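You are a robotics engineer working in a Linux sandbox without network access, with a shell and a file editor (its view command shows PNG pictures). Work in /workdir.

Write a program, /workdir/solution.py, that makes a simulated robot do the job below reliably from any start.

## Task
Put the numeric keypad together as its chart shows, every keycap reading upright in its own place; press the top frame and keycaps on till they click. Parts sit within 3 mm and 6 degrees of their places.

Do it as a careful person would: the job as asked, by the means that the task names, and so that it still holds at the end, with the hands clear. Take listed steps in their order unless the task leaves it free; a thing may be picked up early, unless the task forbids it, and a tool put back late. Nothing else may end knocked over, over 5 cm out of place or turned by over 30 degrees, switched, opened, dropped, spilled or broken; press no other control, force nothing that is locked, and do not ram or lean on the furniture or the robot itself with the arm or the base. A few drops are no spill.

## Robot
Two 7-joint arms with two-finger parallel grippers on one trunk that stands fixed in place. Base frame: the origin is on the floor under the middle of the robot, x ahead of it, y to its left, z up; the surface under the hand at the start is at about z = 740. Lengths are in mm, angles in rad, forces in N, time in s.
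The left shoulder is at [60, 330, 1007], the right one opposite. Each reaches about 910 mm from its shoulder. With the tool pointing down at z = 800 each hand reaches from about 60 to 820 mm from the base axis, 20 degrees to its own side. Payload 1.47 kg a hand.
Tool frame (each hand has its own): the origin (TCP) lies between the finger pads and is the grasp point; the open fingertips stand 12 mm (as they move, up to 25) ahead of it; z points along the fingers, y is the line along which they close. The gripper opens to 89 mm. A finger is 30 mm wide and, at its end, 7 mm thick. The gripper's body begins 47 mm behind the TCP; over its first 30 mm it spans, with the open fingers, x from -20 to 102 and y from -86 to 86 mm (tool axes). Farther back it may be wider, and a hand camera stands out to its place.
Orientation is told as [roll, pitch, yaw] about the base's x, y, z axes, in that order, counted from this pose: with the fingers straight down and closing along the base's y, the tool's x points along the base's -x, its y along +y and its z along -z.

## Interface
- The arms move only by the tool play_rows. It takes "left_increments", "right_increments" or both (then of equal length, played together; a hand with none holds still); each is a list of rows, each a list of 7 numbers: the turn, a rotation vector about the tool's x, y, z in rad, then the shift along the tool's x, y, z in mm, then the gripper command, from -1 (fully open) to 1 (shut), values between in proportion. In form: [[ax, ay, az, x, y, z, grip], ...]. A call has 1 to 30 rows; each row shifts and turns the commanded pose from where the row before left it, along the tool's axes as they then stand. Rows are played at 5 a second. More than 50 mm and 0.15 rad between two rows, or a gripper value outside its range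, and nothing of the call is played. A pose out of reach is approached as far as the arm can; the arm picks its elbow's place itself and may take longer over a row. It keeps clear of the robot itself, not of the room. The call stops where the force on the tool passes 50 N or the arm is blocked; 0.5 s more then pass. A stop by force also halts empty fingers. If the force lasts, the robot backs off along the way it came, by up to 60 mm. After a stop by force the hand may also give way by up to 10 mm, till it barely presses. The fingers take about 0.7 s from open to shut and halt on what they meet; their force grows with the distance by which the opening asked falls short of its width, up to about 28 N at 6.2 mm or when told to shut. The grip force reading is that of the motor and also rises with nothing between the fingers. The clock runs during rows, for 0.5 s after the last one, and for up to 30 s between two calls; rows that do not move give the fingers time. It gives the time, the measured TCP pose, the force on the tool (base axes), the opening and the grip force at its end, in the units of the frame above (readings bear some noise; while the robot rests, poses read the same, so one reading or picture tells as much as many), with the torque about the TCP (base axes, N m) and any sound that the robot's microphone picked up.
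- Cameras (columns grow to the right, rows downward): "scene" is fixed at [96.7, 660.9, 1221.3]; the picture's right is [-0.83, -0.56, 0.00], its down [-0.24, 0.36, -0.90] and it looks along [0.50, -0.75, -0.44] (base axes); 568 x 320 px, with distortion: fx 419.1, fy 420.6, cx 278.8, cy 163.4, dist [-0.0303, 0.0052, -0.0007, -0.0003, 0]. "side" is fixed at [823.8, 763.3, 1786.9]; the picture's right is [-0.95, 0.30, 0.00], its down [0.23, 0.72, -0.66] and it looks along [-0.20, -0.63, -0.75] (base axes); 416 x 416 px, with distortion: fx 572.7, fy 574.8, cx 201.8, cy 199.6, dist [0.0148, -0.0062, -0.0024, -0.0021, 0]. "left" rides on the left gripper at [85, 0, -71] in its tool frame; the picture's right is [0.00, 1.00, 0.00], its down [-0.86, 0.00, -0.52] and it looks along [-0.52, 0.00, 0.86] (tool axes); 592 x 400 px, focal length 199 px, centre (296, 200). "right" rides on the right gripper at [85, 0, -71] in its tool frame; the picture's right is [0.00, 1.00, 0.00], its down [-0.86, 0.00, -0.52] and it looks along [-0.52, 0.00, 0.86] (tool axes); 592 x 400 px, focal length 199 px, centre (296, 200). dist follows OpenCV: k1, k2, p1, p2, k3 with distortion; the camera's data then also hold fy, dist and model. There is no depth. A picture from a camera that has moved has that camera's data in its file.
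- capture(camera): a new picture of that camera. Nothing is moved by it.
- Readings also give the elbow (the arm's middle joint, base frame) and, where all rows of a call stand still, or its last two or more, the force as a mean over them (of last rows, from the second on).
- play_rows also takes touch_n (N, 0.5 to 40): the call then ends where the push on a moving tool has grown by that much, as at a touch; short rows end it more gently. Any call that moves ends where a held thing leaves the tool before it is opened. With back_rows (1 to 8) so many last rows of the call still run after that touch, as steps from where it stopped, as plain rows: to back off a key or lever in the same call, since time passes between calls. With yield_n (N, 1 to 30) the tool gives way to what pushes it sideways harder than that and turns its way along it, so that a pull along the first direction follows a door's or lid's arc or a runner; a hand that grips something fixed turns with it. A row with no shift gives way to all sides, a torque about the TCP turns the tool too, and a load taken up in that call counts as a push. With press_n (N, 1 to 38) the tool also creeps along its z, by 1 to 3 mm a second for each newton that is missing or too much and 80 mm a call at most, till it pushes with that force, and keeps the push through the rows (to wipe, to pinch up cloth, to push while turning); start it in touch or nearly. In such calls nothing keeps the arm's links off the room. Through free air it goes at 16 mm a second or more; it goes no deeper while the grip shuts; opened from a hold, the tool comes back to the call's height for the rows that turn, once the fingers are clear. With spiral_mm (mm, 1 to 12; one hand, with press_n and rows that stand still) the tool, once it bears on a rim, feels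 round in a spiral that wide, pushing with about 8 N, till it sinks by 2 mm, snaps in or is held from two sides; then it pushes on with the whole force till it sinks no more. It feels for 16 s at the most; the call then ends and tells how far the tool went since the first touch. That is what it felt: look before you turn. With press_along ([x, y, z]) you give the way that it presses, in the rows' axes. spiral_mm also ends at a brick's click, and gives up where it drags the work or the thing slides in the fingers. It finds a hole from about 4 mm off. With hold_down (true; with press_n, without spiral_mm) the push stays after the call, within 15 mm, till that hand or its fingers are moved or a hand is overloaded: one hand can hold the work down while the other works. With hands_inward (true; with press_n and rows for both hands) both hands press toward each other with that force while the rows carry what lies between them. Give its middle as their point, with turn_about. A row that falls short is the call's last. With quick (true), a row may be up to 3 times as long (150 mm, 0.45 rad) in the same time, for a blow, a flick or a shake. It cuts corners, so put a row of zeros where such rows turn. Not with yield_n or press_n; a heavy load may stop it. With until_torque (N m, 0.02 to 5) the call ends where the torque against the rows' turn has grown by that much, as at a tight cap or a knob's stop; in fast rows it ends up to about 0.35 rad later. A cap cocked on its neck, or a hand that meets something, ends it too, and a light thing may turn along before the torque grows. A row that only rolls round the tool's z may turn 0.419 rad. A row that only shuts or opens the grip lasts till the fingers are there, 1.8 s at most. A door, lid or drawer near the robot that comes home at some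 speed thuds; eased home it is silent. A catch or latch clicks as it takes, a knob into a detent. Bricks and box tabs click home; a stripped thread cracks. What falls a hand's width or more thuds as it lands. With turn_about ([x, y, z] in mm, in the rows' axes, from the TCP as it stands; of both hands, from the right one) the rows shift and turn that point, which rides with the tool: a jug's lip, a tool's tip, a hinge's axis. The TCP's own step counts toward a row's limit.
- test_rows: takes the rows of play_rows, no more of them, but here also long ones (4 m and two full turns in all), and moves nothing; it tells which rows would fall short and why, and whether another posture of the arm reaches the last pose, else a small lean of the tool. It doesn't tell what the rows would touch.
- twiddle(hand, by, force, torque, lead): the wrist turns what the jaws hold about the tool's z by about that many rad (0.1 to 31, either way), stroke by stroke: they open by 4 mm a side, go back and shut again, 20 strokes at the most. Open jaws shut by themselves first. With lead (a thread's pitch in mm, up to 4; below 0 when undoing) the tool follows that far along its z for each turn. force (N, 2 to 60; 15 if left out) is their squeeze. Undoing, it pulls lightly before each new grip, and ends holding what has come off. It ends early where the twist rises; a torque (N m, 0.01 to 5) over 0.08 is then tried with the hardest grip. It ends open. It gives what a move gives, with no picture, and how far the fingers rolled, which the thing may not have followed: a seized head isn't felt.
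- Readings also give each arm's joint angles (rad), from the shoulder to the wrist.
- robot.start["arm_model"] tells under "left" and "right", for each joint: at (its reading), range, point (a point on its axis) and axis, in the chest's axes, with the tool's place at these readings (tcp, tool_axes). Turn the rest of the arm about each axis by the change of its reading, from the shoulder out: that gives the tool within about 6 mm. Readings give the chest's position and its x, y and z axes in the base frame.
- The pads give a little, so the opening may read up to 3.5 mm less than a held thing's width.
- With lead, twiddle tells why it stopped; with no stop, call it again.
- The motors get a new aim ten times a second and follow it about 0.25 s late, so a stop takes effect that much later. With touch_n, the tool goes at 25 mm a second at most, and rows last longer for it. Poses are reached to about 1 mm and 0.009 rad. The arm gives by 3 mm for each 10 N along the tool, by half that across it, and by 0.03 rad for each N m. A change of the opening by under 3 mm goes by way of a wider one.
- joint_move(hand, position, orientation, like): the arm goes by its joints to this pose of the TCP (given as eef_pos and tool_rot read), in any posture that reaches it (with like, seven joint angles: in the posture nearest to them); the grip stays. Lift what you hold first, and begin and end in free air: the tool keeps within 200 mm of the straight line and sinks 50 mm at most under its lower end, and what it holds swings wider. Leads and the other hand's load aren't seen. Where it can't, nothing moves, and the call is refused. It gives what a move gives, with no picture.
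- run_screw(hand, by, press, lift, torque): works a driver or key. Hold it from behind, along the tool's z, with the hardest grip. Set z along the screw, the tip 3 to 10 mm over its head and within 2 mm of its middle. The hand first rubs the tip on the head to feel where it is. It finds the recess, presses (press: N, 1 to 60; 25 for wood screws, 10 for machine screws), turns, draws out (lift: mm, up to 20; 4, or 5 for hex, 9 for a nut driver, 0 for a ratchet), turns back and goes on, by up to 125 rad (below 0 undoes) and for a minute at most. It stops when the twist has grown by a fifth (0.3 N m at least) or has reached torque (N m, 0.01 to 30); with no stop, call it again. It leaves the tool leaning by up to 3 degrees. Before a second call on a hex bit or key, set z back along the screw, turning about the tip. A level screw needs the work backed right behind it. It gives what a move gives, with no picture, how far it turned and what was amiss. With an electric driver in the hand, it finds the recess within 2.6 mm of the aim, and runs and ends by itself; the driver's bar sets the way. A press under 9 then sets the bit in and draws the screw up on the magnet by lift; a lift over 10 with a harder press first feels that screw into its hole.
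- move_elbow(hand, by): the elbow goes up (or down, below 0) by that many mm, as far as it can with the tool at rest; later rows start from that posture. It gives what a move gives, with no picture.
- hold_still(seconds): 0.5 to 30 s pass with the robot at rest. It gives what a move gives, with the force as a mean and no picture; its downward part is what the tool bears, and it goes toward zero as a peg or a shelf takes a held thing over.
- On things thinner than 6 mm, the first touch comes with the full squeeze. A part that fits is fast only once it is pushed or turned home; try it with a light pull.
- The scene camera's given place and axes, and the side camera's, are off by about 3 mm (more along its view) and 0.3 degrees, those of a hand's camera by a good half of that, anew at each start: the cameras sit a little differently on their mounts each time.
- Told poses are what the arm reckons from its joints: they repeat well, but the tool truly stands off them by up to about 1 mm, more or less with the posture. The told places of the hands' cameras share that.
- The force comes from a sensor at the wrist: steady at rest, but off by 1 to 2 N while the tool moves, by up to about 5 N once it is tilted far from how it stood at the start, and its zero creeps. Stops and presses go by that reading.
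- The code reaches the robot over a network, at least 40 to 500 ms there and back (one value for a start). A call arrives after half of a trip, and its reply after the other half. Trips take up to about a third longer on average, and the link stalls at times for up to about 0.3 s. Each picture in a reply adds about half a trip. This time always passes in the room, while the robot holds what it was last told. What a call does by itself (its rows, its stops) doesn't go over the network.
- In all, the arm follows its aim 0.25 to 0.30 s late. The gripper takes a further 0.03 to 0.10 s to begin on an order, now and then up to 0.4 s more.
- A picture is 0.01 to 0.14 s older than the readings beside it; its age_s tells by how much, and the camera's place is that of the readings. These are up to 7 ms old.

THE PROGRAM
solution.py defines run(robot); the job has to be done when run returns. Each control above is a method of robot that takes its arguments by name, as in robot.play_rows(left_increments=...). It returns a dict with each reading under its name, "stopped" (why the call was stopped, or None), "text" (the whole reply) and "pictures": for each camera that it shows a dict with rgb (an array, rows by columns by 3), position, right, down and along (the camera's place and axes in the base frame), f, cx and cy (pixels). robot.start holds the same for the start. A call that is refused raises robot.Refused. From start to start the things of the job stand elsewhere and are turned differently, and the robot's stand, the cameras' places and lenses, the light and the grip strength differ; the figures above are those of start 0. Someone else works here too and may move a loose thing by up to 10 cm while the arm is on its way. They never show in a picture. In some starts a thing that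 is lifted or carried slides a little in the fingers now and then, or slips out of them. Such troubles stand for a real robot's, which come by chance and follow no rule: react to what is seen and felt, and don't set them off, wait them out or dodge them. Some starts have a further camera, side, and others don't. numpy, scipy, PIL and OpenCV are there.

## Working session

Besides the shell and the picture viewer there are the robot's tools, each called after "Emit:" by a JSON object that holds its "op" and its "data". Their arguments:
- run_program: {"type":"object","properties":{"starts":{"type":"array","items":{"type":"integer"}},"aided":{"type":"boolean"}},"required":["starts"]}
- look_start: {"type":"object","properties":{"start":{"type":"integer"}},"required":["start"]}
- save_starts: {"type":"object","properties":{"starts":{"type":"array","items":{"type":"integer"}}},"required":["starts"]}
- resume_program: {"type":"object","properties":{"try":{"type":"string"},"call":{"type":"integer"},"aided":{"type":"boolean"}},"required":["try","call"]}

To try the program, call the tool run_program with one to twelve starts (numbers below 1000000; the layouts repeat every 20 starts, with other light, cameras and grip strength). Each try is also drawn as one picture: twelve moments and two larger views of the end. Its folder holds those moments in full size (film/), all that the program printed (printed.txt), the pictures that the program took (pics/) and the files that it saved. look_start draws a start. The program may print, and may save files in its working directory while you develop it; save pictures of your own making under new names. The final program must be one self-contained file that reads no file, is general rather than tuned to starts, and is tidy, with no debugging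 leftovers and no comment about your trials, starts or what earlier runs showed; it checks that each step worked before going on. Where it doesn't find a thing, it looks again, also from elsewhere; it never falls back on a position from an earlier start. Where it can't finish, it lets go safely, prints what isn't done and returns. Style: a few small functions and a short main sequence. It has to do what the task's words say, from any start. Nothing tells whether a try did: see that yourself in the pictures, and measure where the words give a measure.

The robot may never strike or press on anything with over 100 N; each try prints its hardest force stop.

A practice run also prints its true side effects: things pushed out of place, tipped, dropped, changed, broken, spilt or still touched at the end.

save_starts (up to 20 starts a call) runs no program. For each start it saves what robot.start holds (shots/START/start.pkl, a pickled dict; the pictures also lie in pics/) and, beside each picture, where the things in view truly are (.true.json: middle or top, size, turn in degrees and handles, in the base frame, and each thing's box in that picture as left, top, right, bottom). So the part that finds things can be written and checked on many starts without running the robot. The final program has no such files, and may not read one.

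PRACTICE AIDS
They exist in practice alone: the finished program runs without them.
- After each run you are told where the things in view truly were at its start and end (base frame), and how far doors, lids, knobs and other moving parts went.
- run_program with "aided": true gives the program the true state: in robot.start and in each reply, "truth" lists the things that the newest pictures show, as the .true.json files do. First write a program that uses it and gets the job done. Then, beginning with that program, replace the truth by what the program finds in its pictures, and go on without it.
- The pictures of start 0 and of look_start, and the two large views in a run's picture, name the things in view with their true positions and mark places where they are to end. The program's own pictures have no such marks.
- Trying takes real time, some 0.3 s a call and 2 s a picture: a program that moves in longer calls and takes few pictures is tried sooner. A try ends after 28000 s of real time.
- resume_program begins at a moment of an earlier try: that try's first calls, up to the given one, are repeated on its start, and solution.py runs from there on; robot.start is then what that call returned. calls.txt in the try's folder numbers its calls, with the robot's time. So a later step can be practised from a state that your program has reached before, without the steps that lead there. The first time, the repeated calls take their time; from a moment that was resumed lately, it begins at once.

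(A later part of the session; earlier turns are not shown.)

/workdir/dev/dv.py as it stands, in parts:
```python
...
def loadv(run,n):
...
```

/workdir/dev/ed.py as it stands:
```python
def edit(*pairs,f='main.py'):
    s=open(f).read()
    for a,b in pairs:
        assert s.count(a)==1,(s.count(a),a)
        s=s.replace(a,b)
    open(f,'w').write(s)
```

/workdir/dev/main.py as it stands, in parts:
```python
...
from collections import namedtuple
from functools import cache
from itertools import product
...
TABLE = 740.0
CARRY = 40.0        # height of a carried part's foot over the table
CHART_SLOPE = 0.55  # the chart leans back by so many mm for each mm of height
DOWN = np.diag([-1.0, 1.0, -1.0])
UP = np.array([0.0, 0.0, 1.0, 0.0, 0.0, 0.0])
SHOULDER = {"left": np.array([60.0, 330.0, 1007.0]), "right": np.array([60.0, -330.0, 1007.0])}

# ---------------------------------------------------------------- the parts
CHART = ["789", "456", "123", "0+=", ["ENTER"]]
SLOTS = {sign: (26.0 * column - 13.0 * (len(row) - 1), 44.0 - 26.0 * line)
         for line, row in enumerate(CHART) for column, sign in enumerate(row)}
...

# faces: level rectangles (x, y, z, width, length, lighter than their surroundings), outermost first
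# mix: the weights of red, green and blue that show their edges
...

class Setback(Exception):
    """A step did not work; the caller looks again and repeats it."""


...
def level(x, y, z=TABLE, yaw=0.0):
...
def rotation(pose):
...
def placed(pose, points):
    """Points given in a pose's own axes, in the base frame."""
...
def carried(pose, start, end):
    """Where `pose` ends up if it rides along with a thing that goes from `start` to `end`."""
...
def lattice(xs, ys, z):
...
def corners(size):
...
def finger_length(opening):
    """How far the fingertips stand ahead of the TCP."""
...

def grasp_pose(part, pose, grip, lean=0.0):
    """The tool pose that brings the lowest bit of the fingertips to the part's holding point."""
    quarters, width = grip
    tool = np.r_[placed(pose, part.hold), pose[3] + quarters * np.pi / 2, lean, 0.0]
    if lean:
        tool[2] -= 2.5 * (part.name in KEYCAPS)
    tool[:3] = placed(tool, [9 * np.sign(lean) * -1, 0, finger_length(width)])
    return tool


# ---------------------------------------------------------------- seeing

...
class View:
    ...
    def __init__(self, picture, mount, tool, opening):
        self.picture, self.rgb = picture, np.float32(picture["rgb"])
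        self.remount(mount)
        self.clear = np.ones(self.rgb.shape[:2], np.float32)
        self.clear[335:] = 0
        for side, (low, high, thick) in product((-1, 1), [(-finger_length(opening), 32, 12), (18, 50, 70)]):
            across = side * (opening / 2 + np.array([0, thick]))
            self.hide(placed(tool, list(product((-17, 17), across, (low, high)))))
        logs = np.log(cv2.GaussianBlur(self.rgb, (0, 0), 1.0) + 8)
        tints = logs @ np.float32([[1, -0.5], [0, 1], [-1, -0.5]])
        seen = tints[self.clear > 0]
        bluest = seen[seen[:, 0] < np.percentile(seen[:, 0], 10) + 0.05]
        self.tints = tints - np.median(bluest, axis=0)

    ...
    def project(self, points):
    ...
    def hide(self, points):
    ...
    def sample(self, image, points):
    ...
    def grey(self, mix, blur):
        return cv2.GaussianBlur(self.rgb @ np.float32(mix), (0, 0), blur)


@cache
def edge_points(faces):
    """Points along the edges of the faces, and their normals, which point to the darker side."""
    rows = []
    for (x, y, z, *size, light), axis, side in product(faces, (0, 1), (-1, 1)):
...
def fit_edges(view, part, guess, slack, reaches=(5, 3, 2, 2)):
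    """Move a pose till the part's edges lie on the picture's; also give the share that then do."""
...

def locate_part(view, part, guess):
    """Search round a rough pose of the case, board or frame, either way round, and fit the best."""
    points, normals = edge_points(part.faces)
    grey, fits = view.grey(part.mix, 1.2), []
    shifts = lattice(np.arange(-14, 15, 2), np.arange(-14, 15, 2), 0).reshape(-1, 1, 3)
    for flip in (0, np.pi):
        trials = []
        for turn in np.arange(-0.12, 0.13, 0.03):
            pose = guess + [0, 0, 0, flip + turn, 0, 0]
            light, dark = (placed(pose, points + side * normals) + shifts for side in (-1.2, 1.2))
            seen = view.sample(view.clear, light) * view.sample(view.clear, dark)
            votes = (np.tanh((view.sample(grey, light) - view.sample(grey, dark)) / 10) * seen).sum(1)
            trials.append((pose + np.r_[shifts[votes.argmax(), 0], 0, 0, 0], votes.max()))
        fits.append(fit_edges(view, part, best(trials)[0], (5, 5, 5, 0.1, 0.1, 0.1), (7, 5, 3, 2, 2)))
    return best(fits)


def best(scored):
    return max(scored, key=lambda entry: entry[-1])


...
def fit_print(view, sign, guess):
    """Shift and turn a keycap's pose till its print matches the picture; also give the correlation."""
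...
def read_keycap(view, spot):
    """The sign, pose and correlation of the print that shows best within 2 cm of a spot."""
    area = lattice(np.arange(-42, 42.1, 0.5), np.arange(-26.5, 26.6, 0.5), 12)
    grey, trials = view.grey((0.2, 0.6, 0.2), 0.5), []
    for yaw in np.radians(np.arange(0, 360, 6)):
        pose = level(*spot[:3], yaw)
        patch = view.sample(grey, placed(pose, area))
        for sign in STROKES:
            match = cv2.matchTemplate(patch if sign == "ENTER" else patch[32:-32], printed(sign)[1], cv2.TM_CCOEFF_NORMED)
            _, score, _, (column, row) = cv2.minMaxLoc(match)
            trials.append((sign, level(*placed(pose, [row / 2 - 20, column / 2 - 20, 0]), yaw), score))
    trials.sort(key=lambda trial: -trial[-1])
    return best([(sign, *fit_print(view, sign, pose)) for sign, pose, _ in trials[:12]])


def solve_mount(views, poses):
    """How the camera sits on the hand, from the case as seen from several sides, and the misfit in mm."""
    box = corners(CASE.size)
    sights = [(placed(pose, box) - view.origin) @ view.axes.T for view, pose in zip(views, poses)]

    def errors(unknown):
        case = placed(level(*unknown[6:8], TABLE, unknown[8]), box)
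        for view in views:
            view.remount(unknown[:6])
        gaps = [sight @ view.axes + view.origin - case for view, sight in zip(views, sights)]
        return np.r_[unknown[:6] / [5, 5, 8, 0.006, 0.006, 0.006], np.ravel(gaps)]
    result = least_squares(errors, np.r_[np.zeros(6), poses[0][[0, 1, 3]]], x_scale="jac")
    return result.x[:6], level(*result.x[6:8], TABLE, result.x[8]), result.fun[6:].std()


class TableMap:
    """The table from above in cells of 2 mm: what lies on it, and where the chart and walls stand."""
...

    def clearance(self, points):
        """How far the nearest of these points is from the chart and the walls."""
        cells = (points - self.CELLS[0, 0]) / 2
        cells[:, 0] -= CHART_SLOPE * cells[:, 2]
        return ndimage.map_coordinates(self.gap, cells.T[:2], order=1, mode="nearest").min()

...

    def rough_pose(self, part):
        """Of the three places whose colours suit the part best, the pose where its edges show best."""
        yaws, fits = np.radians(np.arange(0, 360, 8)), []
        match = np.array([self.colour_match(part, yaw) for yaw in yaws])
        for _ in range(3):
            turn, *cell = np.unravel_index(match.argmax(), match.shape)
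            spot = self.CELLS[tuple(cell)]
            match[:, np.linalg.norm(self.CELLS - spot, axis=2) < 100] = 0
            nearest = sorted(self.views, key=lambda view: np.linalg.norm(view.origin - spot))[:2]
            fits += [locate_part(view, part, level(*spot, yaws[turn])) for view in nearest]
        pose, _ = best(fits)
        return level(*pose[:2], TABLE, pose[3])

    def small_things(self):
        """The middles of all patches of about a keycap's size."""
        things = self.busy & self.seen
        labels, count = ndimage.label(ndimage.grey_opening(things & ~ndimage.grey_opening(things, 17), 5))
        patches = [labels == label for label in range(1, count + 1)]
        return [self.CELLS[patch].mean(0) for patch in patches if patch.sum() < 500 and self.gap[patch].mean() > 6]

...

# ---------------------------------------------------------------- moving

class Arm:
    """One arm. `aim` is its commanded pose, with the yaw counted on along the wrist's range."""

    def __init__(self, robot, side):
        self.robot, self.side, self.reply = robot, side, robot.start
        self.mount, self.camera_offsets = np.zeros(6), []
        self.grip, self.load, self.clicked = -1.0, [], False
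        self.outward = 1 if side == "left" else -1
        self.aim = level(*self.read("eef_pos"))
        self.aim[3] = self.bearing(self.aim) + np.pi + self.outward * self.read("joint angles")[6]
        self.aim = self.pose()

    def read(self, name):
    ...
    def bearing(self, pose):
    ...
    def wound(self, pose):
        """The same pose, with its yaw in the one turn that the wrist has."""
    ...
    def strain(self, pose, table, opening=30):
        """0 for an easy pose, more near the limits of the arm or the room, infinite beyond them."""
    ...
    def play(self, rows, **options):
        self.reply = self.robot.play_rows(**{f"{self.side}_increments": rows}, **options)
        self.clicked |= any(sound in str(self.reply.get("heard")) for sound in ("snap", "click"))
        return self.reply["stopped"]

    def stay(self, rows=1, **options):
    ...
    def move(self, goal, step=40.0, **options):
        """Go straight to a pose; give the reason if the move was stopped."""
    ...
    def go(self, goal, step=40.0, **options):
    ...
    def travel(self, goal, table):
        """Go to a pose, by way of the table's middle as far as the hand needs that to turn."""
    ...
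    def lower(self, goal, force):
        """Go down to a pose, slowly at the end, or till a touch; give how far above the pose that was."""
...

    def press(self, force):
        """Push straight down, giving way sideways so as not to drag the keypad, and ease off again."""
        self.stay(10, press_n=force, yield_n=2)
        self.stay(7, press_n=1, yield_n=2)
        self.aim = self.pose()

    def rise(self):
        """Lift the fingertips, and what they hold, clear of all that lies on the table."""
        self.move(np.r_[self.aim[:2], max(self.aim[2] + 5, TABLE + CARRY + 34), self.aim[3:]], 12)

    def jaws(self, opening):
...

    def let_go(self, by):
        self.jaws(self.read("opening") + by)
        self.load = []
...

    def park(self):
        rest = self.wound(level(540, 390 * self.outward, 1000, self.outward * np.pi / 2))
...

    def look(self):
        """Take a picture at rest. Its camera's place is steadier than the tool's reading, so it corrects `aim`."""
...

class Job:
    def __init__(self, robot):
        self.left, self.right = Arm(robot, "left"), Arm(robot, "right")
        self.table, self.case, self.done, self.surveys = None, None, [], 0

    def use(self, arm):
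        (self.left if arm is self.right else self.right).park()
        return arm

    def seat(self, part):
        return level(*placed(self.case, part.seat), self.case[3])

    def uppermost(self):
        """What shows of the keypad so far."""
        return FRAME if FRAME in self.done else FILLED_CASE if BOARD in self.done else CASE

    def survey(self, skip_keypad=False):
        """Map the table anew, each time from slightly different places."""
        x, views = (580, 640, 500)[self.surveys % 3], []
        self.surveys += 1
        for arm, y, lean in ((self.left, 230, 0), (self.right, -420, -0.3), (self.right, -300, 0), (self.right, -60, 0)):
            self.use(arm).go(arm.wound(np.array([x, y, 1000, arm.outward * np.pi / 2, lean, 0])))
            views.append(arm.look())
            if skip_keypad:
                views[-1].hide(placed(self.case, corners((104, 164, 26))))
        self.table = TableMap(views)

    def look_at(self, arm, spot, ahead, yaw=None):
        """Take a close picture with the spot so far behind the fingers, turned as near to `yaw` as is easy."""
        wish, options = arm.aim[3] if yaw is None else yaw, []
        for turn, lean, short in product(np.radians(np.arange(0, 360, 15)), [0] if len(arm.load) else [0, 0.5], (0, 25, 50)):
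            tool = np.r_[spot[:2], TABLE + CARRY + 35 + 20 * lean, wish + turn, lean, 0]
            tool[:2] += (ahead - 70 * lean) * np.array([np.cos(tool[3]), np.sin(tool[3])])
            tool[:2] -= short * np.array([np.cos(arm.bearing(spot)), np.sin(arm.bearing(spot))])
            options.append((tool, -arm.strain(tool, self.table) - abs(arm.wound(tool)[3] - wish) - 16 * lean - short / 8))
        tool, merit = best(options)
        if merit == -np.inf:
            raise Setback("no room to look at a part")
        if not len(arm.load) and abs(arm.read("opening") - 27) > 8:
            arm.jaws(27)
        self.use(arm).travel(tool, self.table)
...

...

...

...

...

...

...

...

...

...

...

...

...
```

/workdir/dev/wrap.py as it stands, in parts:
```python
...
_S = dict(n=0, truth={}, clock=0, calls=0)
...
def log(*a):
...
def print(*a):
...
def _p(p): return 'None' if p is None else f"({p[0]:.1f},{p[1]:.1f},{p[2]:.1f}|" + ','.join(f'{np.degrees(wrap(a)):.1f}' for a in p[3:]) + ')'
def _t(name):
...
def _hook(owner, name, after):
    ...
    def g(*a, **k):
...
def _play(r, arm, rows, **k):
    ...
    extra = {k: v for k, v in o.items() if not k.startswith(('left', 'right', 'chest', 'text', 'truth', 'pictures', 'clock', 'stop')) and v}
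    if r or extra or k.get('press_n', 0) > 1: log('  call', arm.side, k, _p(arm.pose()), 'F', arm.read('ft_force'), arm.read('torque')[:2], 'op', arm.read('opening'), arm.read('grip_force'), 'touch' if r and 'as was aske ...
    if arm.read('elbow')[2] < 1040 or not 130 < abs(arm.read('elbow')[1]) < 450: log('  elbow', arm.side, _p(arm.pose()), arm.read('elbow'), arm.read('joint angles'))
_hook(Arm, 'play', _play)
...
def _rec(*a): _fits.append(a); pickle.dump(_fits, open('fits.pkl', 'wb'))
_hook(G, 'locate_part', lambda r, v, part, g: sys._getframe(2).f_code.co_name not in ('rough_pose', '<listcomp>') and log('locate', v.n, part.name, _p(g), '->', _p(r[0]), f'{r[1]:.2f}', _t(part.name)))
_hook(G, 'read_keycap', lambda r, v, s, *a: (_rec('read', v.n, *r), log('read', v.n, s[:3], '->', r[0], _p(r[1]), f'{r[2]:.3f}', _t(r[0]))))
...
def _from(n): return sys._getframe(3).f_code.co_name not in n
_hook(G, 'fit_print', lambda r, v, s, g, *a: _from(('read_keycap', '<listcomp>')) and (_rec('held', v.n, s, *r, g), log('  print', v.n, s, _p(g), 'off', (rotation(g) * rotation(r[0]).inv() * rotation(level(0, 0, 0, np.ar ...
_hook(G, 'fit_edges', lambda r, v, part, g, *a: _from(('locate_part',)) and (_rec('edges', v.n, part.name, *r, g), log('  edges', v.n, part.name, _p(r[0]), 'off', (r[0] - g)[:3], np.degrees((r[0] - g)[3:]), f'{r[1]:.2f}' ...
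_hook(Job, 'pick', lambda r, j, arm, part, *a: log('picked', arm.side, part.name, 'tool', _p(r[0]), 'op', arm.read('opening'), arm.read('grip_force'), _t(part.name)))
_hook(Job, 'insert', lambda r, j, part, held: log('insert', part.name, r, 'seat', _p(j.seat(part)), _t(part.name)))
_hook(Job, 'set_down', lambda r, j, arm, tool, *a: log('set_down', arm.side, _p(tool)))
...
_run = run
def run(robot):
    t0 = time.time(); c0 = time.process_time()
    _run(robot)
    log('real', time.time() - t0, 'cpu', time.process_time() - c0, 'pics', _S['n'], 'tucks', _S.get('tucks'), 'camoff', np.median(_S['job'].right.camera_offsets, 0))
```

View /tmp/m.png

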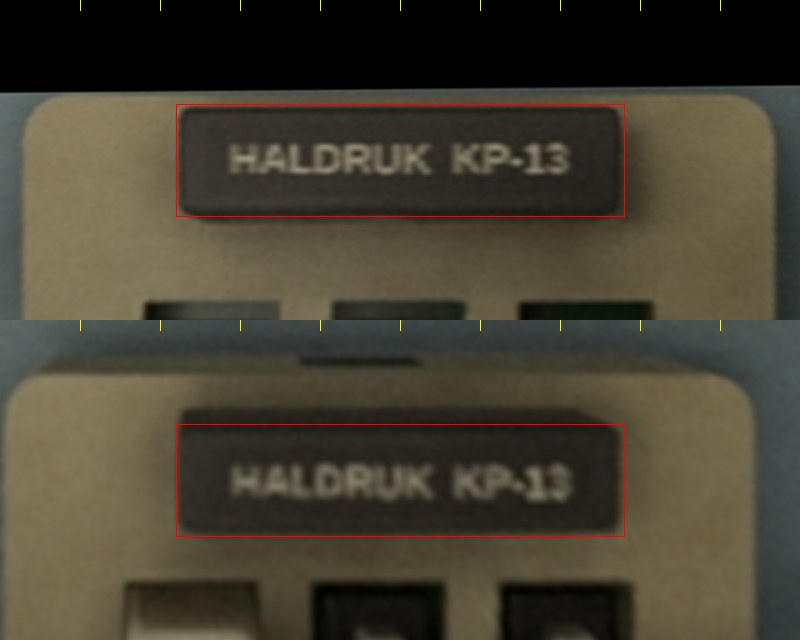

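```bash
cd /workdir/dev; cat > /tmp/e1.py <<'E'
from ed import edit
s=open('main.py').read()
def between(a,b): 
    i=s.index(a); return s[i:s.index(b,i)]
edit(
(between('# faces: level rectangles','class Setback'),'''# quarters: quarter turns of the hand from the part's yaw; width: what then lies between the jaws
# shift: how far off centre the fingers take it; lean: the hand's pitch
Grip = namedtuple("Grip", "quarters width shift lean", defaults=[0, 0])

# faces: level rectangles (x, y, z, width, length, lighter than their surroundings), outermost first
# mix: the weights of red, green and blue that show their edges
# tints: how much warmer and greener than the table the outermost face and the other ones are
# grips: the grips that leave room to fit it; hold: where the fingertips go
# seat: the part's place in the case; clicks: whether it has to be pressed home
Part = namedtuple("Part", "name size faces mix tints grips hold seat clicks",
                  defaults=[None] * 5 + [(0, 0, 0), False])
RIM = Part("case rim", (104, 164, 18), ((0, 0, 18, 104, 164, True), (0, 0, 18, 98.2, 158.4, False)), (1, 0, -0.8))
CASE = RIM._replace(name="case", tints=((0.4, 0), (0.25, 0)),
                    faces=RIM.faces + tuple((0, y, 12.2, 76, 3.9, True) for y in (31, 5, -21, -47)))
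BOARD = Part("switch board", (92, 144, 13),
             ((0, 0, 2, 91.9, 143.9, False), *((x, y + 4, 13, 5.6, 5.6, True) for x, y in SLOTS.values())),
             (1, 0, -0.2), ((0.05, 0.3), (0.25, 0)), (Grip(1, 66), Grip(3, 66)), (0, 9, 3.3), (0, -4, 12))
FILLED_CASE = RIM._replace(name="case with the board", tints=((0.4, 0), (0.1, 0.3)),
                           faces=RIM.faces + tuple((x, y, 25, 5.6, 5.6, True) for x, y in SLOTS.values()))
WINDOWS = {sign: (x, y, 8.3, 55.5 if sign == "ENTER" else 19, 19, False) for sign, (x, y) in SLOTS.items()}
RIDGE = (0, 71, 20, 55.6, 13.6, False)
FRAME = Part("top frame", (104, 164, 20), ((0, 0, 8.3, 104, 164, True), *WINDOWS.values()), (1, 0, -0.2),
             ((0.48, 0), (0.15, 0)), (Grip(0, 14), Grip(2, 14)), (0, 71, 10.5), (0, 0, 15), True)
KEYCAPS = {sign: Part(sign, (length, 18, 12), hold=(0, 0, 6.2), seat=(x, y - 0.3, 21), clicks=True,
                      grips=(Grip(1, length - 1), Grip(3, length - 1))
                      + (() if sign in CHART[0] else (Grip(0, 17), Grip(2, 17))))  # the ridge is in a finger's way
           for sign, (x, y) in SLOTS.items() for length in [54 if sign == "ENTER" else 18]}


'''),
(between('def grasp_pose','# ---------------------------------------------------------------- seeing'),'''def grasp_pose(part, pose, grip):
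    """The tool pose that brings the lowest bit of the fingertips to the part's holding point."""
    tips = level(*part.hold, grip.quarters * np.pi / 2)
    tips = np.r_[placed(tips, [grip.shift, 0, -3 * bool(grip.lean)]), tips[3], grip.lean, 0]
    tool = np.r_[placed(tips, [-9 * np.sign(grip.lean), 0, finger_length(grip.width)]), tips[3:]]
    return carried(tool, ORIGIN, pose)


def rough_grips(part, leans=(0, 0.3, 0.45, 0.6, 0.75, 0.9)):
    """All grips that will do for moving a part about; a keycap turns square in the jaws by itself."""
    if part.faces:
        return [grip._replace(lean=lean) for grip, lean in product(part.grips, leans)]
    return [Grip(quarters, abs(np.sin(angle)) * part.size[0] + abs(np.cos(angle)) * part.size[1], shift, lean)
            for quarters, shift, lean in product(np.arange(0, 4, 0.25), (0, -7, 7), leans)
            for angle in [quarters * np.pi / 2] if not (shift and lean)]


def crowding(tool, opening, obstacles):
    """How many of the points the open fingers would come down on, or have between them."""
    tips = level(*placed(tool, [0, 0, -finger_length(opening)]), tool[3])
    own = (obstacles - tips[:3]) @ rotation(tips).as_matrix()
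    return (abs(own[:, :2]) < [12, opening / 2 + 8]).all(1).sum()


def oblong(points):
    """The pose, width and length of the box round some points; its x axis points to their broader side."""
    middle, size, angle = cv2.minAreaRect(np.float32(points[:, :2]))
    pose = level(*middle, TABLE, np.radians(angle + 90 * (size[0] > size[1])))
    x, y, _ = ((points - points.mean(0)) @ rotation(pose).as_matrix()).T
    pose[3] += np.pi * (x @ y ** 2 < 0)
    return pose, *sorted(size)


'''),
('UP = np.array([0.0, 0.0, 1.0, 0.0, 0.0, 0.0])\n','UP = np.array([0.0, 0.0, 1.0, 0.0, 0.0, 0.0])\nORIGIN = np.zeros(6)\n'),
('''        self.picture, self.rgb = picture, np.float32(picture["rgb"])''','''        self.picture, self.tool, self.rgb = picture, tool, np.float32(picture["rgb"])'''),
('''        return cv2.GaussianBlur(self.rgb @ np.float32(mix), (0, 0), blur)
''','''        return cv2.GaussianBlur(self.rgb @ np.float32(mix), (0, 0), blur)

    def things_near(self, spot, height):
        """A 1 mm grid round a spot, and where on it something other than the table shows."""
        grid = lattice(np.arange(-50, 51), np.arange(-50, 51), height) + spot[:3]
        return grid, (self.sample(self.tints, grid).max(2) > 0.14) & (self.sample(self.clear, grid) > 0.99)
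'''),
(between('def locate_part','def best('),'''def locate_part(view, part, guesses):
    """Search round some rough poses of the case, board or frame, and fit the best ones."""
    points, normals = edge_points(part.faces)
    grey, starts = view.grey(part.mix, 1.2), []
    shifts = lattice(np.arange(-14, 15, 2), np.arange(-14, 15, 2), 0).reshape(-1, 1, 3)
    for guess in guesses:
        trials = []
        for turn in np.arange(-0.12, 0.13, 0.03):
            pose = guess + [0, 0, 0, turn, 0, 0]
            light, dark = (placed(pose, points + side * normals) + shifts for side in (-1.2, 1.2))
            seen = view.sample(view.clear, light) * view.sample(view.clear, dark)
            votes = (np.tanh((view.sample(grey, light) - view.sample(grey, dark)) / 10) * seen).sum(1)
            trials.append((pose + np.r_[shifts[votes.argmax(), 0], 0, 0, 0], votes.max()))
        starts.append(best(trials))
    starts.sort(key=lambda start: -start[-1])
    return best([fit_edges(view, part, pose, (5, 5, 5, 0.1, 0.1, 0.1), (7, 5, 3, 2, 2)) for pose, _ in starts[:5]])


def either_way(pose):
    return [pose, pose + [0, 0, 0, np.pi, 0, 0]]


def propped(pose):
    """The ways in which a board or frame may lie at a place if it has fallen on something."""
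    slopes = [(0, 0)] + [(tilt * np.cos(way), tilt * np.sin(way))
                         for tilt, way in product((0.13, 0.27), np.arange(8) * np.pi / 4)]
    return [np.r_[pose[:2], TABLE + height, turned[3], slope]
            for turned, height, slope in product(either_way(pose), (10, 21), slopes)]


'''),
('''    grey, trials = view.grey((0.2, 0.6, 0.2), 0.5), []
''','''    grey, trials = view.grey((0.2, 0.6, 0.2), 0.5), []
    grain = np.float32(np.indices(area.shape[:2]).sum(0) % 2)  # an even patch would match any print
'''),
('patch = view.sample(grey, placed(pose, area))','patch = view.sample(grey, placed(pose, area)) + 2 * grain'),
('''def solve_mount(views, poses):
    """How the camera sits on the hand, from the case as seen from several sides, and the misfit in mm."""''',
'''def patches(grid, mask, least):
    """The points of each connected patch in a mask that is at least so many cells across."""
    labels, count = ndimage.label(ndimage.grey_opening(mask, least))
    return [grid[labels == label] for label in range(1, count + 1)]


def changes(before, after):
    """The patches in which the keypad differs between two sights, each a view and the case's pose."""
    grid = lattice(np.arange(-62, 63), np.arange(-92, 93), 31)
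    shades, clear = [], []
    for view, case in (before, after):
        shades.append(np.log(view.sample(cv2.GaussianBlur(view.rgb, (0, 0), 1.0), placed(case, grid)) + 20))
        clear.append(view.sample(view.clear, placed(case, grid)) > 0.99)
    change = shades[1] - shades[0]
    changed = (abs(change - np.median(change, (0, 1))).max(2) > 0.17) & clear[0] & clear[1]
    return patches(placed(after[1], grid), ndimage.grey_closing(ndimage.grey_opening(changed, 2), 5), 8)


def solve_mount(views, poses, height):
    """How the camera sits on the hand, from a part as seen from several sides, and the misfit in mm."""'''),
('case = placed(level(*unknown[6:8], TABLE, unknown[8]), box)','case = placed(level(*unknown[6:8], TABLE + height, unknown[8]), box)'),
('''            fits += [locate_part(view, part, level(*spot, yaws[turn])) for view in nearest]
        pose, _ = best(fits)
        return level(*pose[:2], TABLE, pose[3])''','''            fits += [locate_part(view, part, either_way(level(*spot, yaws[turn]) + height * UP)) for view in nearest]
        pose, _ = best(fits)
        return level(*pose[:2], TABLE + height, pose[3])'''),
('def rough_pose(self, part):','def rough_pose(self, part, height=0):'),
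('match[:, np.linalg.norm(self.CELLS - spot, axis=2) < 100] = 0','match[:, self.distances(spot) < 100] = 0'),
('''    def clearance(self, points):''','''    def distances(self, point):
        return np.linalg.norm(self.CELLS[..., :2] - point[:2], axis=2)

    def clearance(self, points):'''),
(between('        labels, count = ndimage.label(ndimage.grey_opening(things','# ---------------------------------------------------------------- moving'),
'''        small = patches(self.CELLS, things & ~ndimage.grey_opening(things, 17), 5)
        return [patch.mean(0) for patch in small if len(patch) < 500 and self.clearance(patch.mean(0)[None]) > 6]

    def claim_spot(self, radius, near, sides):
        """A roomy spot within easy reach of the given arms; it then counts as taken."""
        merit = np.minimum(2 * ndimage.distance_transform_edt(~self.busy), radius + 90) - self.distances(near) / 20
        for side in sides:
            merit[abs(self.distances(SHOULDER[side]) - 510) > 140] = -np.inf
        merit[(self.CELLS[..., 0] < 300 + radius) | (self.gap < 140)] = -np.inf
        spot = self.CELLS.reshape(-1, 3)[merit.argmax()]
        self.busy |= self.distances(spot) < radius
        return spot


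'''),
('''    """One arm. `aim` is its commanded pose, with the yaw counted on along the wrist's range."""''',
'''    """One arm. `aim` is its commanded pose, with the yaw counted on along the wrist's range.

    `part` is what it has taken, `held` that part's pose in the hand and `load` its corners there.
    """'''),
('self.grip, self.load, self.clicked = -1.0, [], False','self.grip, self.sounds = -1.0, ""\n        self.part, self.held, self.load = None, None, []'),
('''        self.clicked |= any(sound in str(self.reply.get("heard")) for sound in ("snap", "click"))
''','''        self.sounds += self.reply.get("heard") or ""
'''),
(between('    def press(self, force):','    def rise'),'''    def press(self, force):
        """Push straight down, giving way sideways. A stop by touch ends the push without dragging the keypad."""
        self.stay(10, press_n=force, yield_n=2)
        self.aim = self.pose()
        self.move(self.aim - 4 * UP, 0.6, touch_n=2)

'''),
(between('    def let_go','    def park'),'''    def holds(self):
        return self.part is not None and self.read("opening") > 8

    def take(self, part, pose):
        """Shut the jaws on a part, which centres it between them."""
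        self.part, self.held = part, carried(pose, self.aim, ORIGIN)
        self.held[1] -= placed(self.held, part.hold)[1]
        self.load = placed(self.held, corners((*part.size[:2], 9)))
        self.jaws(0)
        if not self.holds():
            raise Setback(f"the fingers missed {part.name}")

    def part_pose(self):
        return carried(self.held, ORIGIN, self.aim)

    def tool_for(self, pose):
        """The tool's pose that brings the held part to a pose."""
        return carried(ORIGIN, self.held, pose)

    def let_go(self, by):
        self.jaws(self.read("opening") + by)
        self.part, self.load = None, []
        self.rise()

'''),
(s[s.index('class Job:'):],'''class Job:
    def __init__(self, robot):
        self.left, self.right = Arm(robot, "left"), Arm(robot, "right")
        self.setbacks = (Setback, robot.Refused)
        self.table, self.case, self.done, self.surveys, self.visits = None, None, [], 0, []
        self.untouched = None   # the cells of the map with things that no hand has been at
        self.last_sight = None  # the keypad as it looked when nothing lay on it

    def use(self, arm):
        (self.left if arm is self.right else self.right).park()
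        return arm

    def seat(self, part):
        return level(*placed(self.case, part.seat), self.case[3])

    def fitted_keycaps(self):
        return [part for part in self.done if part.name in KEYCAPS]

    def missing(self):
        return [part for part in (BOARD, FRAME, *KEYCAPS.values()) if part not in self.done]

    def uppermost(self):
        """What shows of the keypad so far."""
        if FRAME not in self.done:
            return FILLED_CASE if BOARD in self.done else CASE
        windows = [WINDOWS[part.name] for part in self.missing()]
        return FRAME._replace(name="keypad", faces=(FRAME.faces[0], RIDGE, *windows))

    def raised_points(self, keycaps):
        """Points, 1 mm apart, on the frame's ridge and on these keycaps in their places."""
        boxes = [(*RIDGE[:2], *RIDGE[3:5])] + [(*part.seat[:2], *part.size[:2]) for part in keycaps]
        grids = [lattice(x + np.arange(1, width) - width / 2, y + np.arange(1, length) - length / 2, 0)
                 for x, y, width, length in boxes]
        return placed(self.case, np.vstack([grid.reshape(-1, 3) for grid in grids]))

    # Looking

    def survey(self):
        """Map the table anew, each time from slightly different places."""
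        x, views = (580, 640, 500)[self.surveys % 3], []
        self.surveys += 1
        for arm, y, lean in ((self.left, 230, 0), (self.right, -420, -0.3), (self.right, -300, 0), (self.right, -60, 0)):
            self.use(arm).go(arm.wound(np.array([x, y, 1000, arm.outward * np.pi / 2, lean, 0])))
            views.append(arm.look())
            if FRAME in self.done and self.case is not None:
                views[-1].hide(placed(self.case, corners((104, 164, 26))))
        self.table = TableMap(views)

    def look_at(self, arm, spot, ahead, yaw=None, higher=0):
        """Take a close picture with the spot so far behind the fingers, turned as near to `yaw` as is easy."""
        wish, options = arm.aim[3] if yaw is None else yaw, []
        for turn, lean, short in product(np.radians(np.arange(0, 360, 15)), [0] if arm.part else [0, 0.5], (0, 25, 50)):
            tool = np.r_[spot[:2], TABLE + CARRY + 35 + higher + 20 * lean, wish + turn, lean, 0]
            tool[:2] += (ahead - 70 * lean) * np.array([np.cos(tool[3]), np.sin(tool[3])])
            tool[:2] -= short * np.array([np.cos(arm.bearing(spot)), np.sin(arm.bearing(spot))])
            out_of_view = max(0, -98 - rotation(tool).inv().apply(spot[:3] - tool[:3])[0])
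            cost = arm.strain(tool, self.table) + abs(arm.wound(tool)[3] - wish) + 16 * lean + short / 8
            options.append((tool, -cost - out_of_view))
        tool, merit = best(options)
        if merit == -np.inf:
            raise Setback("no room to look at a part")
        if not arm.part and abs(arm.read("opening") - 27) > 8:
            arm.jaws(27)
        self.use(arm).travel(tool, self.table)
        view = arm.look()
        if arm.part:
            view.hide(placed(arm.aim, arm.load))
        return view

    def find_keypad(self):
        """Find the keypad, and from three sides of it learn how the right camera sits on its mount."""
        part = self.uppermost()
        guess = self.table.rough_pose(part, part.seat[2])
        views = [self.look_at(self.right, guess, 45, self.right.bearing(guess) + twist) for twist in (5.3, 3.14, 1.0)]
        poses, scores = zip(*(locate_part(view, part, either_way(guess)) for view in views))
        mount, case, misfit = solve_mount(views, poses, part.seat[2])
        if min(scores) < 0.5 or misfit > 0.5:
            raise Setback(f"the views of the {part.name} disagree")
        self.right.mount, self.case = mount, case

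    def measure_keypad(self, view):
        """Follow a small shift of the keypad in a close picture."""
        part = self.uppermost()
        clear = view.clear.copy()
        for keycap in self.fitted_keycaps():
            view.hide(placed(self.seat(keycap), corners(keycap.size)))
        pose, score = locate_part(view, part, [self.seat(part)])
        pose, score = fit_edges(view, part, level(*pose[:2], TABLE + part.seat[2], pose[3]), (3, 3, 0.5, 0.03, 0.001, 0.001))
        view.clear = clear
        self.case = level(*pose[:2], TABLE, pose[3]) if score > 0.5 else None
        if self.case is None:
            raise Setback(f"the {part.name} is not where it was")

    def find_plate(self, part, guess):
        """Measure the pose of the board or the frame from close by."""
        view = self.look_at(self.right, guess, 45)
        fits = [locate_part(view, part, either_way(guess))]
        if best(fits)[-1] < 0.75:
            fits.append(locate_part(view, part, propped(guess)))
        pose, score = best(fits)
        if score < 0.55:
            raise Setback(f"the {part.name} is not where it seemed to be")
        return pose

    def in_place(self, part, pose):
        return (abs(carried(pose, self.seat(part), ORIGIN)) < [3, 3, 2, 0.1, 0.03, 0.03]).all()

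    def keycaps_in_place(self, view):
        fits = [(part, *fit_print(view, part.name, self.seat(part))) for part in KEYCAPS.values()]
        return [part for part, pose, score in fits if score > 0.8 and self.in_place(part, pose)]

    def inspect(self):
        """Check that each fitted keycap reads upright in its place, and remember how the keypad looks."""
        view = self.look_at(self.right, self.case, 35, higher=35)
        self.measure_keypad(view)
        gone = set(self.fitted_keycaps()) - set(self.keycaps_in_place(view))
        self.done = [part for part in self.done if part not in gone]
        if gone:
            raise Setback("a keycap has left its place")
        self.last_sight = view, self.case

    # Handling

    def choose_grip(self, arm, part, pose, grips, obstacles=np.zeros((0, 3)), to_seat=False):
        """The easiest of these grips that there is room for, or None."""
        options, neighbours = [], self.raised_points(self.fitted_keycaps())
        for grip in grips:
            tool, opening = grasp_pose(part, pose, grip), grip.width + 10
            crowded = crowding(tool, opening, obstacles)
            cost = arm.strain(tool, self.table, opening) + arm.strain(tool + CARRY * UP, self.table, opening) / 4
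            cost += 10 * grip.lean + abs(grip.shift) / 2 + 4 * bool(grip.quarters % 1) + opening / 10
            cost += 0.3 * abs(arm.wound(tool)[3] - arm.aim[3]) + (crowded / 4 if crowded < 50 else np.inf)
            if to_seat:
                end = grasp_pose(part, self.seat(part), grip)
                cost += arm.strain(end, self.table, opening) + 0.5 * abs(arm.wound(end)[3] - arm.wound(tool)[3])
                cost += crowding(end, opening, neighbours) / 30
            options.append((grip, -cost))
        grip, merit = best(options)
        return grip if merit > -np.inf else None

    def pick(self, arm, part, pose, grip, slack=2):
        """Take a part and lift it. The fingers may come to rest so many mm higher than planned."""
        if grip is None:
            raise Setback(f"no room to take {part.name}")
        tool = grasp_pose(part, pose, grip)
        arm.jaws(grip.width + 8 + slack)
        self.use(arm).travel(tool + CARRY * UP, self.table)
        if arm.lower(tool, 4) > slack:
            raise Setback(f"the fingers met something beside {part.name}")
        arm.take(part, pose)
        opening = arm.read("opening")
        arm.go(arm.aim + CARRY * UP, 12)
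        return opening

    def set_down(self, arm, goal):
        """Put the held part on the table; give its place."""
        arm.travel(arm.tool_for(goal) + CARRY * UP, self.table)
        arm.lower(arm.tool_for(goal) - 8 * UP, 3)
        arm.let_go(10)
        return goal

    def put_away(self, arm):
        """Put the held part on a free spot from which the right hand can take it to its place."""
        pose = arm.part_pose()
        spot = self.table.claim_spot(np.hypot(*arm.part.size[:2]) / 2, pose, {arm.side, "right"})
        return self.set_down(arm, level(*spot, pose[3] + arm.bearing(spot) - arm.bearing(pose)))

    def hover(self, part):
        """Bring the held part over its seat, and measure the keypad and how the part sits in the hand."""
        arm = self.right
        if part.faces:
            self.measure_keypad(self.look_at(arm, self.case, 90, arm.wound(arm.tool_for(self.seat(part)))[3]))
        arm.travel(arm.tool_for(self.seat(part) + (CARRY - part.seat[2]) * UP), self.table)
        view, pose = arm.look(), arm.part_pose()
        if part.faces:
            seen, score = fit_edges(view, part, pose, (3, 3, 2, 0.05, 0.05, 0.05), (9, 6, 4, 2, 2))
            if score < 0.45 or abs(seen[4:]).max() > 0.15:
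                raise Setback(f"the {part.name} has slid in the fingers")
        else:
            along = np.r_[np.cos(arm.aim[3]), np.sin(arm.aim[3]), 0, 0, 0, 0]
            seen, score = best([fit_print(view, part.name, pose + shift * along) for shift in (-1.5, 0, 1.5)])
            seen = np.r_[seen[:2], pose[2:]] if score > 0.55 and np.linalg.norm((seen - pose)[:2]) < 3 else pose
            view.hide(placed(seen, corners(part.size)))
            self.measure_keypad(view)
        arm.held = carried(seen, arm.aim, ORIGIN)

    def insert(self, part):
        """Lower the held part into its seat and press it home; if it sits high, try a little to each side."""
        arm, tool = self.right, self.right.tool_for(self.seat(part))
        arm.sounds = ""
        for shift in (0, 1.3, -1.3):
            height = arm.lower(np.r_[placed(tool, [shift, 0, -8]), tool[3:]], 4) - 8
            for force in (18, 28) if part.clicks else (6,):
                if height < 3.2 and "snap" not in arm.sounds:
                    arm.press(force)
            if "snap" in arm.sounds if part.clicks else height < 3.2:
                return
            if not arm.holds():
                break
            arm.go(arm.aim + 6 * UP, 4)
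        raise Setback(f"{part.name} did not go home")

    def fit(self, part, pose, grip):
        """Take a part to its seat and leave it there."""
        opening = self.pick(self.right, part, pose, grip)
        self.hover(part)
        if abs(opening - grip.width) > 3 or abs(self.right.read("opening") - opening) > 0.7:
            raise Setback(f"{part.name} sits badly in the fingers")
        self.insert(part)
        self.right.let_go(8 if part.faces else 3.3)

    def push(self, part):
        """Press a part that sits in its place with the shut fingers."""
        arm, seat = self.right, self.seat(part)
        grip = self.choose_grip(arm, part, seat, [Grip(quarters, 0) for quarters in range(4)])
        if grip is None:
            raise Setback(f"no room to press {part.name}")
        tool = grasp_pose(part._replace(hold=(*part.hold[:2], part.size[2])), seat, grip)
        arm.jaws(0)
        self.use(arm).travel(tool + 16 * UP, self.table)
        if abs(arm.lower(tool - 5 * UP, 4) - 5) > 3.2:
            raise Setback(f"{part.name} does not sit in its place")
        arm.press(22)
        arm.rise()

    # The steps

    def fit_plate(self, part):
        """Put the board or the frame in its place, and see that it lies there."""
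        arm = self.right
        pose = self.find_plate(part, self.table.rough_pose(part))
        if part.clicks and self.in_place(part, pose):
            self.push(part)
        else:
            if self.choose_grip(arm, part, pose, part.grips, to_seat=True) is None:
                self.pick(arm, part, pose, self.choose_grip(arm, part, pose, rough_grips(part)))
                pose = self.find_plate(part, self.put_away(arm))
            self.fit(part, pose, self.choose_grip(arm, part, pose, part.grips, to_seat=True))
        inner = part._replace(faces=part.faces[1:])
        if not self.in_place(part, self.find_plate(inner, self.seat(part))):
            raise Setback(f"the {part.name} does not lie in its place")
        self.done.append(part)

    def fit_keycap(self, part, pose, grip):
        """Fit a keycap, press its neighbours on again if one was heard to come loose, and look at the result."""
        self.fit(part, pose, grip)
        self.done.append(part)
        if "pop" in self.right.sounds:
            for other in self.fitted_keycaps():
                if np.linalg.norm(np.subtract(other.seat, part.seat)) < 40:
                    self.push(other)
        self.inspect()

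    def turn_over(self, arm, view, spot):
        """Turn a fallen keycap towards upright, or first bring it to where there is room; give its new place."""
        grid, things = view.things_near(spot, 10)
        own = [patch for patch in patches(grid, things, 3) if np.linalg.norm((patch - spot)[:, :2], axis=1).min() < 5]
        if not own:
            return None
        pose, width, length = oblong(max(own, key=len))
        if width > 26:  # it touches something, so its own outline does not show
            pose, width, length = level(*spot), 20, 20
        part = Part("a fallen keycap", (width, length, 18), hold=(0, 0, 6.2))
        obstacles = grid[things & (abs((grid - pose[:3]) @ rotation(pose).as_matrix()) > np.array(part.size) / 2 + 2).any(2)]
        grip = self.choose_grip(arm, part, pose, [Grip(0, length, -13, -0.35)], obstacles)
        self.pick(arm, part, pose, grip or self.choose_grip(arm, part, pose, rough_grips(part), obstacles))
        if grip is None:
            return self.put_away(arm)
        arm.held = carried(np.r_[6, 0, 9, 0, -1.25, 0], ORIGIN, arm.held)
        spot = self.table.claim_spot(60, pose, {arm.side, "right"})
        return self.set_down(arm, carried(level(-50, 0, 0), ORIGIN, level(*spot, arm.bearing(spot) + np.pi)))

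    def arm_for(self, spot):
        right, left = (np.linalg.norm((spot - SHOULDER[side])[:2]) for side in ("right", "left"))
        return self.right if right < max(712, left) else self.left

    def handle_spot(self, spot):
        """Read what lies at a spot and fit it, or else make it easier to fit and give its new place."""
        arm = self.arm_for(spot)
        self.visits.append(spot)
        view = self.look_at(arm, spot, 72)
        sign, pose, score = read_keycap(view, spot)
        part = KEYCAPS[sign]
        if score < 0.86 or part in self.done:
            return None if self.untouched[self.table.distances(spot) < 3].any() else self.turn_over(arm, view, spot)
        self.untouched &= self.table.distances(pose) > 35
        view.hide(placed(pose, corners(part.size)))
        grid, things = view.things_near(pose, 6)
        grip = self.choose_grip(arm, part, pose, part.grips, grid[things], True) if arm is self.right else None
        if grip:
            return self.fit_keycap(part, pose, grip)
        self.pick(arm, part, pose, self.choose_grip(arm, part, pose, rough_grips(part), grid[things]))
        return self.put_away(arm)

    def fit_keycaps(self):
        """Work through the small things on the map from right to left; places tried before come later."""
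        def rank(spot):
            tries = sum(np.linalg.norm(spot - visit) < 15 for visit in self.visits)
            return spot[1] + 200 * tries + 300 * (self.arm_for(spot) is self.left)
        if self.untouched is None:
            self.untouched = self.table.busy.copy()
        spots, moved = sorted(self.table.small_things(), key=rank), []
        for _ in range(40):
            queue = spots if spots and len(moved) < len(self.missing()) else moved
            place = self.handle_spot(queue.pop(0)) if queue else None
            moved += [] if place is None else [place[:3]]

    def clear_keypad(self):
        """Compare the keypad with its last sight: press on a keycap that fell into its place, take off any other."""
        arm, (before, case) = self.use(self.right), self.last_sight
        arm.jaws(27)
        arm.travel(carried(before.tool, case, self.case), self.table)
        view = arm.look()
        self.measure_keypad(view)
        for part in set(self.keycaps_in_place(view)) - set(self.keycaps_in_place_before()):
            pass

    def attempt(self, step):
        """Run a step; after a setback, put down what a hand still holds and lift the hands."""
        try:
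            step()
        except self.setbacks as setback:
            print("setback:", setback)
            for arm in (self.left, self.right):
                self.free_hand(arm)

    def free_hand(self, arm):
        with suppress(*self.setbacks):
            if arm.holds():
                arm.rise()
                self.put_away(arm)
        if arm.holds():
            arm.lower(arm.aim - (CARRY + 15) * UP, 3)
        if arm.part or arm.aim[2] < TABLE + CARRY + 30:
            arm.let_go(4)

    def work(self):
        """Look over the table and do all that is left to do."""
        if self.case is None or FRAME not in self.done:
            self.survey()
        if self.case is None:
            self.find_keypad()
        for part in (BOARD, FRAME):
            if part not in self.done:
                self.fit_plate(part)
        self.inspect()
        self.survey()
        self.fit_keycaps()


def run(robot):
    job, progress = Job(robot), []
    while job.missing() and progress.count(len(job.done)) < PATIENCE:
        progress.append(len(job.done))
        job.attempt(job.work)
    job.right.park()
    job.left.park()
    print("not done:" if job.missing() else "the keypad is together", ", ".join(part.name for part in job.missing()))
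'''),
('from functools import cache','from contextlib import suppress\nfrom functools import cache'),
('CHART_SLOPE = 0.55','PATIENCE = 4        # so many rounds without progress end the job\nCHART_SLOPE = 0.55'),
)
E
python3 -c "
import sys; sys.path.insert(0,'.'); exec(open('/tmp/e1.py').read())"; python3 -c "import main"
```

```text
(no output)
```

```bash
cd /workdir/dev; cat > /tmp/e2.py <<'E'
from ed import edit
s=open('main.py').read()
def between(a,b): 
    i=s.index(a); return s[i:s.index(b,i)]
edit(
(between('    def clear_keypad','    def attempt'),'''    def take_off(self, patch):
        """Lift a stray keycap off the keypad. The fingers stay above the fitted ones unless there is room."""
        arm, (pose, _, length) = self.right, oblong(patch)
        part = Part("a stray keycap", (18, 54 if length > 42 else 18, 12), hold=(0, 0, 1))
        for height, keycaps in ((25, self.fitted_keycaps()), (33, [])):
            pose[2] = TABLE + height
            grip = self.choose_grip(arm, part, pose, rough_grips(part, [0]), self.raised_points(keycaps))
            if grip:
                break
        self.pick(arm, part, pose, grip, slack=8.5)
        self.put_away(arm)

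    def clear_keypad(self):
        """Compare the keypad with its last sight: press on a keycap that fell into its place, take off any other."""
        arm, (before, case, fitted) = self.use(self.right), self.last_sight
        arm.jaws(27)
        arm.travel(carried(before.tool, case, self.case), self.table)
        view = arm.look()
        self.measure_keypad(view)
        for part in set(self.keycaps_in_place(view)) - set(fitted):
            view.hide(placed(self.seat(part), corners(part.size)))
            if part not in self.done:
                self.push(part)
                self.done.append(part)
        strays = changes((before, case), (view, self.case))
        self.clearings += 1
        if strays and self.clearings <= 3:
            self.take_off(max(strays, key=len))

'''),
('''        self.last_sight = None  # the keypad as it looked when nothing lay on it
''','''        self.last_sight = None  # the keypad as it looked when nothing lay on it
        self.clearings = 0      # how often it has been compared with that sight
'''),
('self.last_sight = view, self.case\n','self.last_sight, self.clearings = (view, self.case, self.fitted_keycaps()), 0\n'),
('''        self.inspect()
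        self.survey()''','''        if self.last_sight:
            self.clear_keypad()
        self.inspect()
        self.survey()'''),
('np.arange(-62, 63), np.arange(-92, 93), 31','np.arange(-52, 53), np.arange(-82, 83), 31'),
('PATIENCE = 4 ','PATIENCE = 7 '),
)
edit(
("lambda r, v, part, g: sys._getframe(2).f_code.co_name not in ('rough_pose', '<listcomp>') and log('locate', v.n, part.name, _p(g), '->'","lambda r, v, part, g: sys._getframe(2).f_code.co_name not in ('rough_pose', '<listcomp>', 'measure_keypad') and log('locate', v.n, part.name, len(g), _p(g[0]), '->'"),
("_hook(G, 'fit_print', lambda r, v, s, g, *a: _from(('read_keycap', '<listcomp>')) and (_rec('held', v.n, s, *r, g), log('  print', v.n, s, _p(g), 'off', (rotation(g) * rotation(r[0]).inv() * rotation(level(0, 0, 0, np.arctan2(v.axes[2, 1], v.axes[2, 0]))).inv()).apply((r[0] - g)[:3]), np.degrees((r[0] - g)[3:]), f'{r[1]:.2f}', _t(s))))",
 "_prints = []\n_hook(G, 'fit_print', lambda r, v, s, g, *a: _prints.append((s, r[1], np.linalg.norm((r[0] - g)[:2]))))\n"
 "_hook(Job, 'hover', lambda r, j, part: log('  held', _S['n'], part.name, _p(j.right.held), '' if part.faces else f'{max(p[1] for p in _prints[-3:]):.2f}', 'op', j.right.read('opening'), 'case', _p(j.case)))\n"
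 "_hook(Job, 'keycaps_in_place', lambda r, j, v: log('  inplace', v.n, len(r), ' '.join(f'{s}:{c:.2f}/{d:.1f}' for s, c, d in _prints[-13:] if (c < 0.9 or d > 1.6 if KEYCAPS[s] in j.done else c > 0.65))))"),
("_from(('locate_part',)) and (_rec('edges', v.n, part.name, *r, g), log(","_from(('locate_part', '<listcomp>')) and (_rec('edges', v.n, part.name, *r, g), (r[1] < .7 or part.name != 'keypad') and log("),
("log('picked', arm.side, part.name, 'tool', _p(r[0]), 'op'","log('picked', arm.side, part.name, np.array(a[1]), 'tool', _p(arm.aim), 'op'"),
("lambda r, j, arm, part, *a: log('picked'","lambda r, j, arm, part, *a, **k: log('picked'"),
("_hook(Job, 'insert', lambda r, j, part, held: log('insert', part.name, r, 'seat', _p(j.seat(part)), _t(part.name)))",
 "_hook(Arm, 'lower', lambda r, arm, *a: not _from(('insert',)) and log('insert', arm.part.name, f'h={r - 8:.1f}', 'op', arm.read('opening'), 'seat', _p(_S['job'].seat(arm.part)), _t(arm.part.name)))\n_hook(Job, 'push', lambda r, j, part: log('pushed', part.name, _t(part.name)))\n_hook(G, 'oblong', lambda r, p: log('oblong', _S['n'], _p(r[0]), r[1:]))"),
("if r or extra or k.get('press_n', 0) > 1:","if r and 'as was asked' not in r or extra or k.get('press_n', 0) > 1 or np.linalg.norm(arm.read('ft_force')) > 7:"),
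("not 130 < abs","not 100 < abs"),
("    _run(robot)\n","    try: _run(robot)\n    except Exception:\n        import traceback; log(traceback.format_exc()); raise\n"),
f='wrap.py')
E
python3 -c "
import sys; sys.path.insert(0,'.'); exec(open('/tmp/e2.py').read())"; python3 -c "import main"; cat > t10.py <<'E'
from dv import *
v=loadv('014_start0',18); im=cv2.resize(np.uint8(np.clip(v.rgb[190:300,240:350,::-1]*2,0,255)),None,fx=8,fy=8,interpolation=cv2.INTER_CUBIC)
o=v.d['opening']/2
for w,c in ((9,(0,0,255)),(15,(0,255,0))):
    P=v.project(M.placed(v.d['tool'],[[-w,o,0],[-w,o,-24.7],[w,o,-24.7],[w,o,0]]))
    cv2.polylines(im,[np.int32((P-[240,190]+.5)*8)],False,c)
cv2.imwrite('/tmp/m.png',im)
E
python3 t10.py; python3 --version; grep -n heard ../runs/014_start6/log.txt | head -2
```

```text
Python 3.13.15
53:[245 368s]   call right {'touch_n': 4} (724.8,-127.3,789.8|103.5,0.2,0.4) F [-1.9  0.9  0.6] [-0.08 -0.18] op 13.9 28.2 touch {'heard': 'snap'}
60:[281 413s]   call right {'press_n': 18, 'yield_n': 2} (648.2,-147.1,791.3|-76.8,0.0,0.6) F [-2.1  0.  17.4] [-0.17  0.06] op 16.8 28.3 None {'heard': 'snap'}
```

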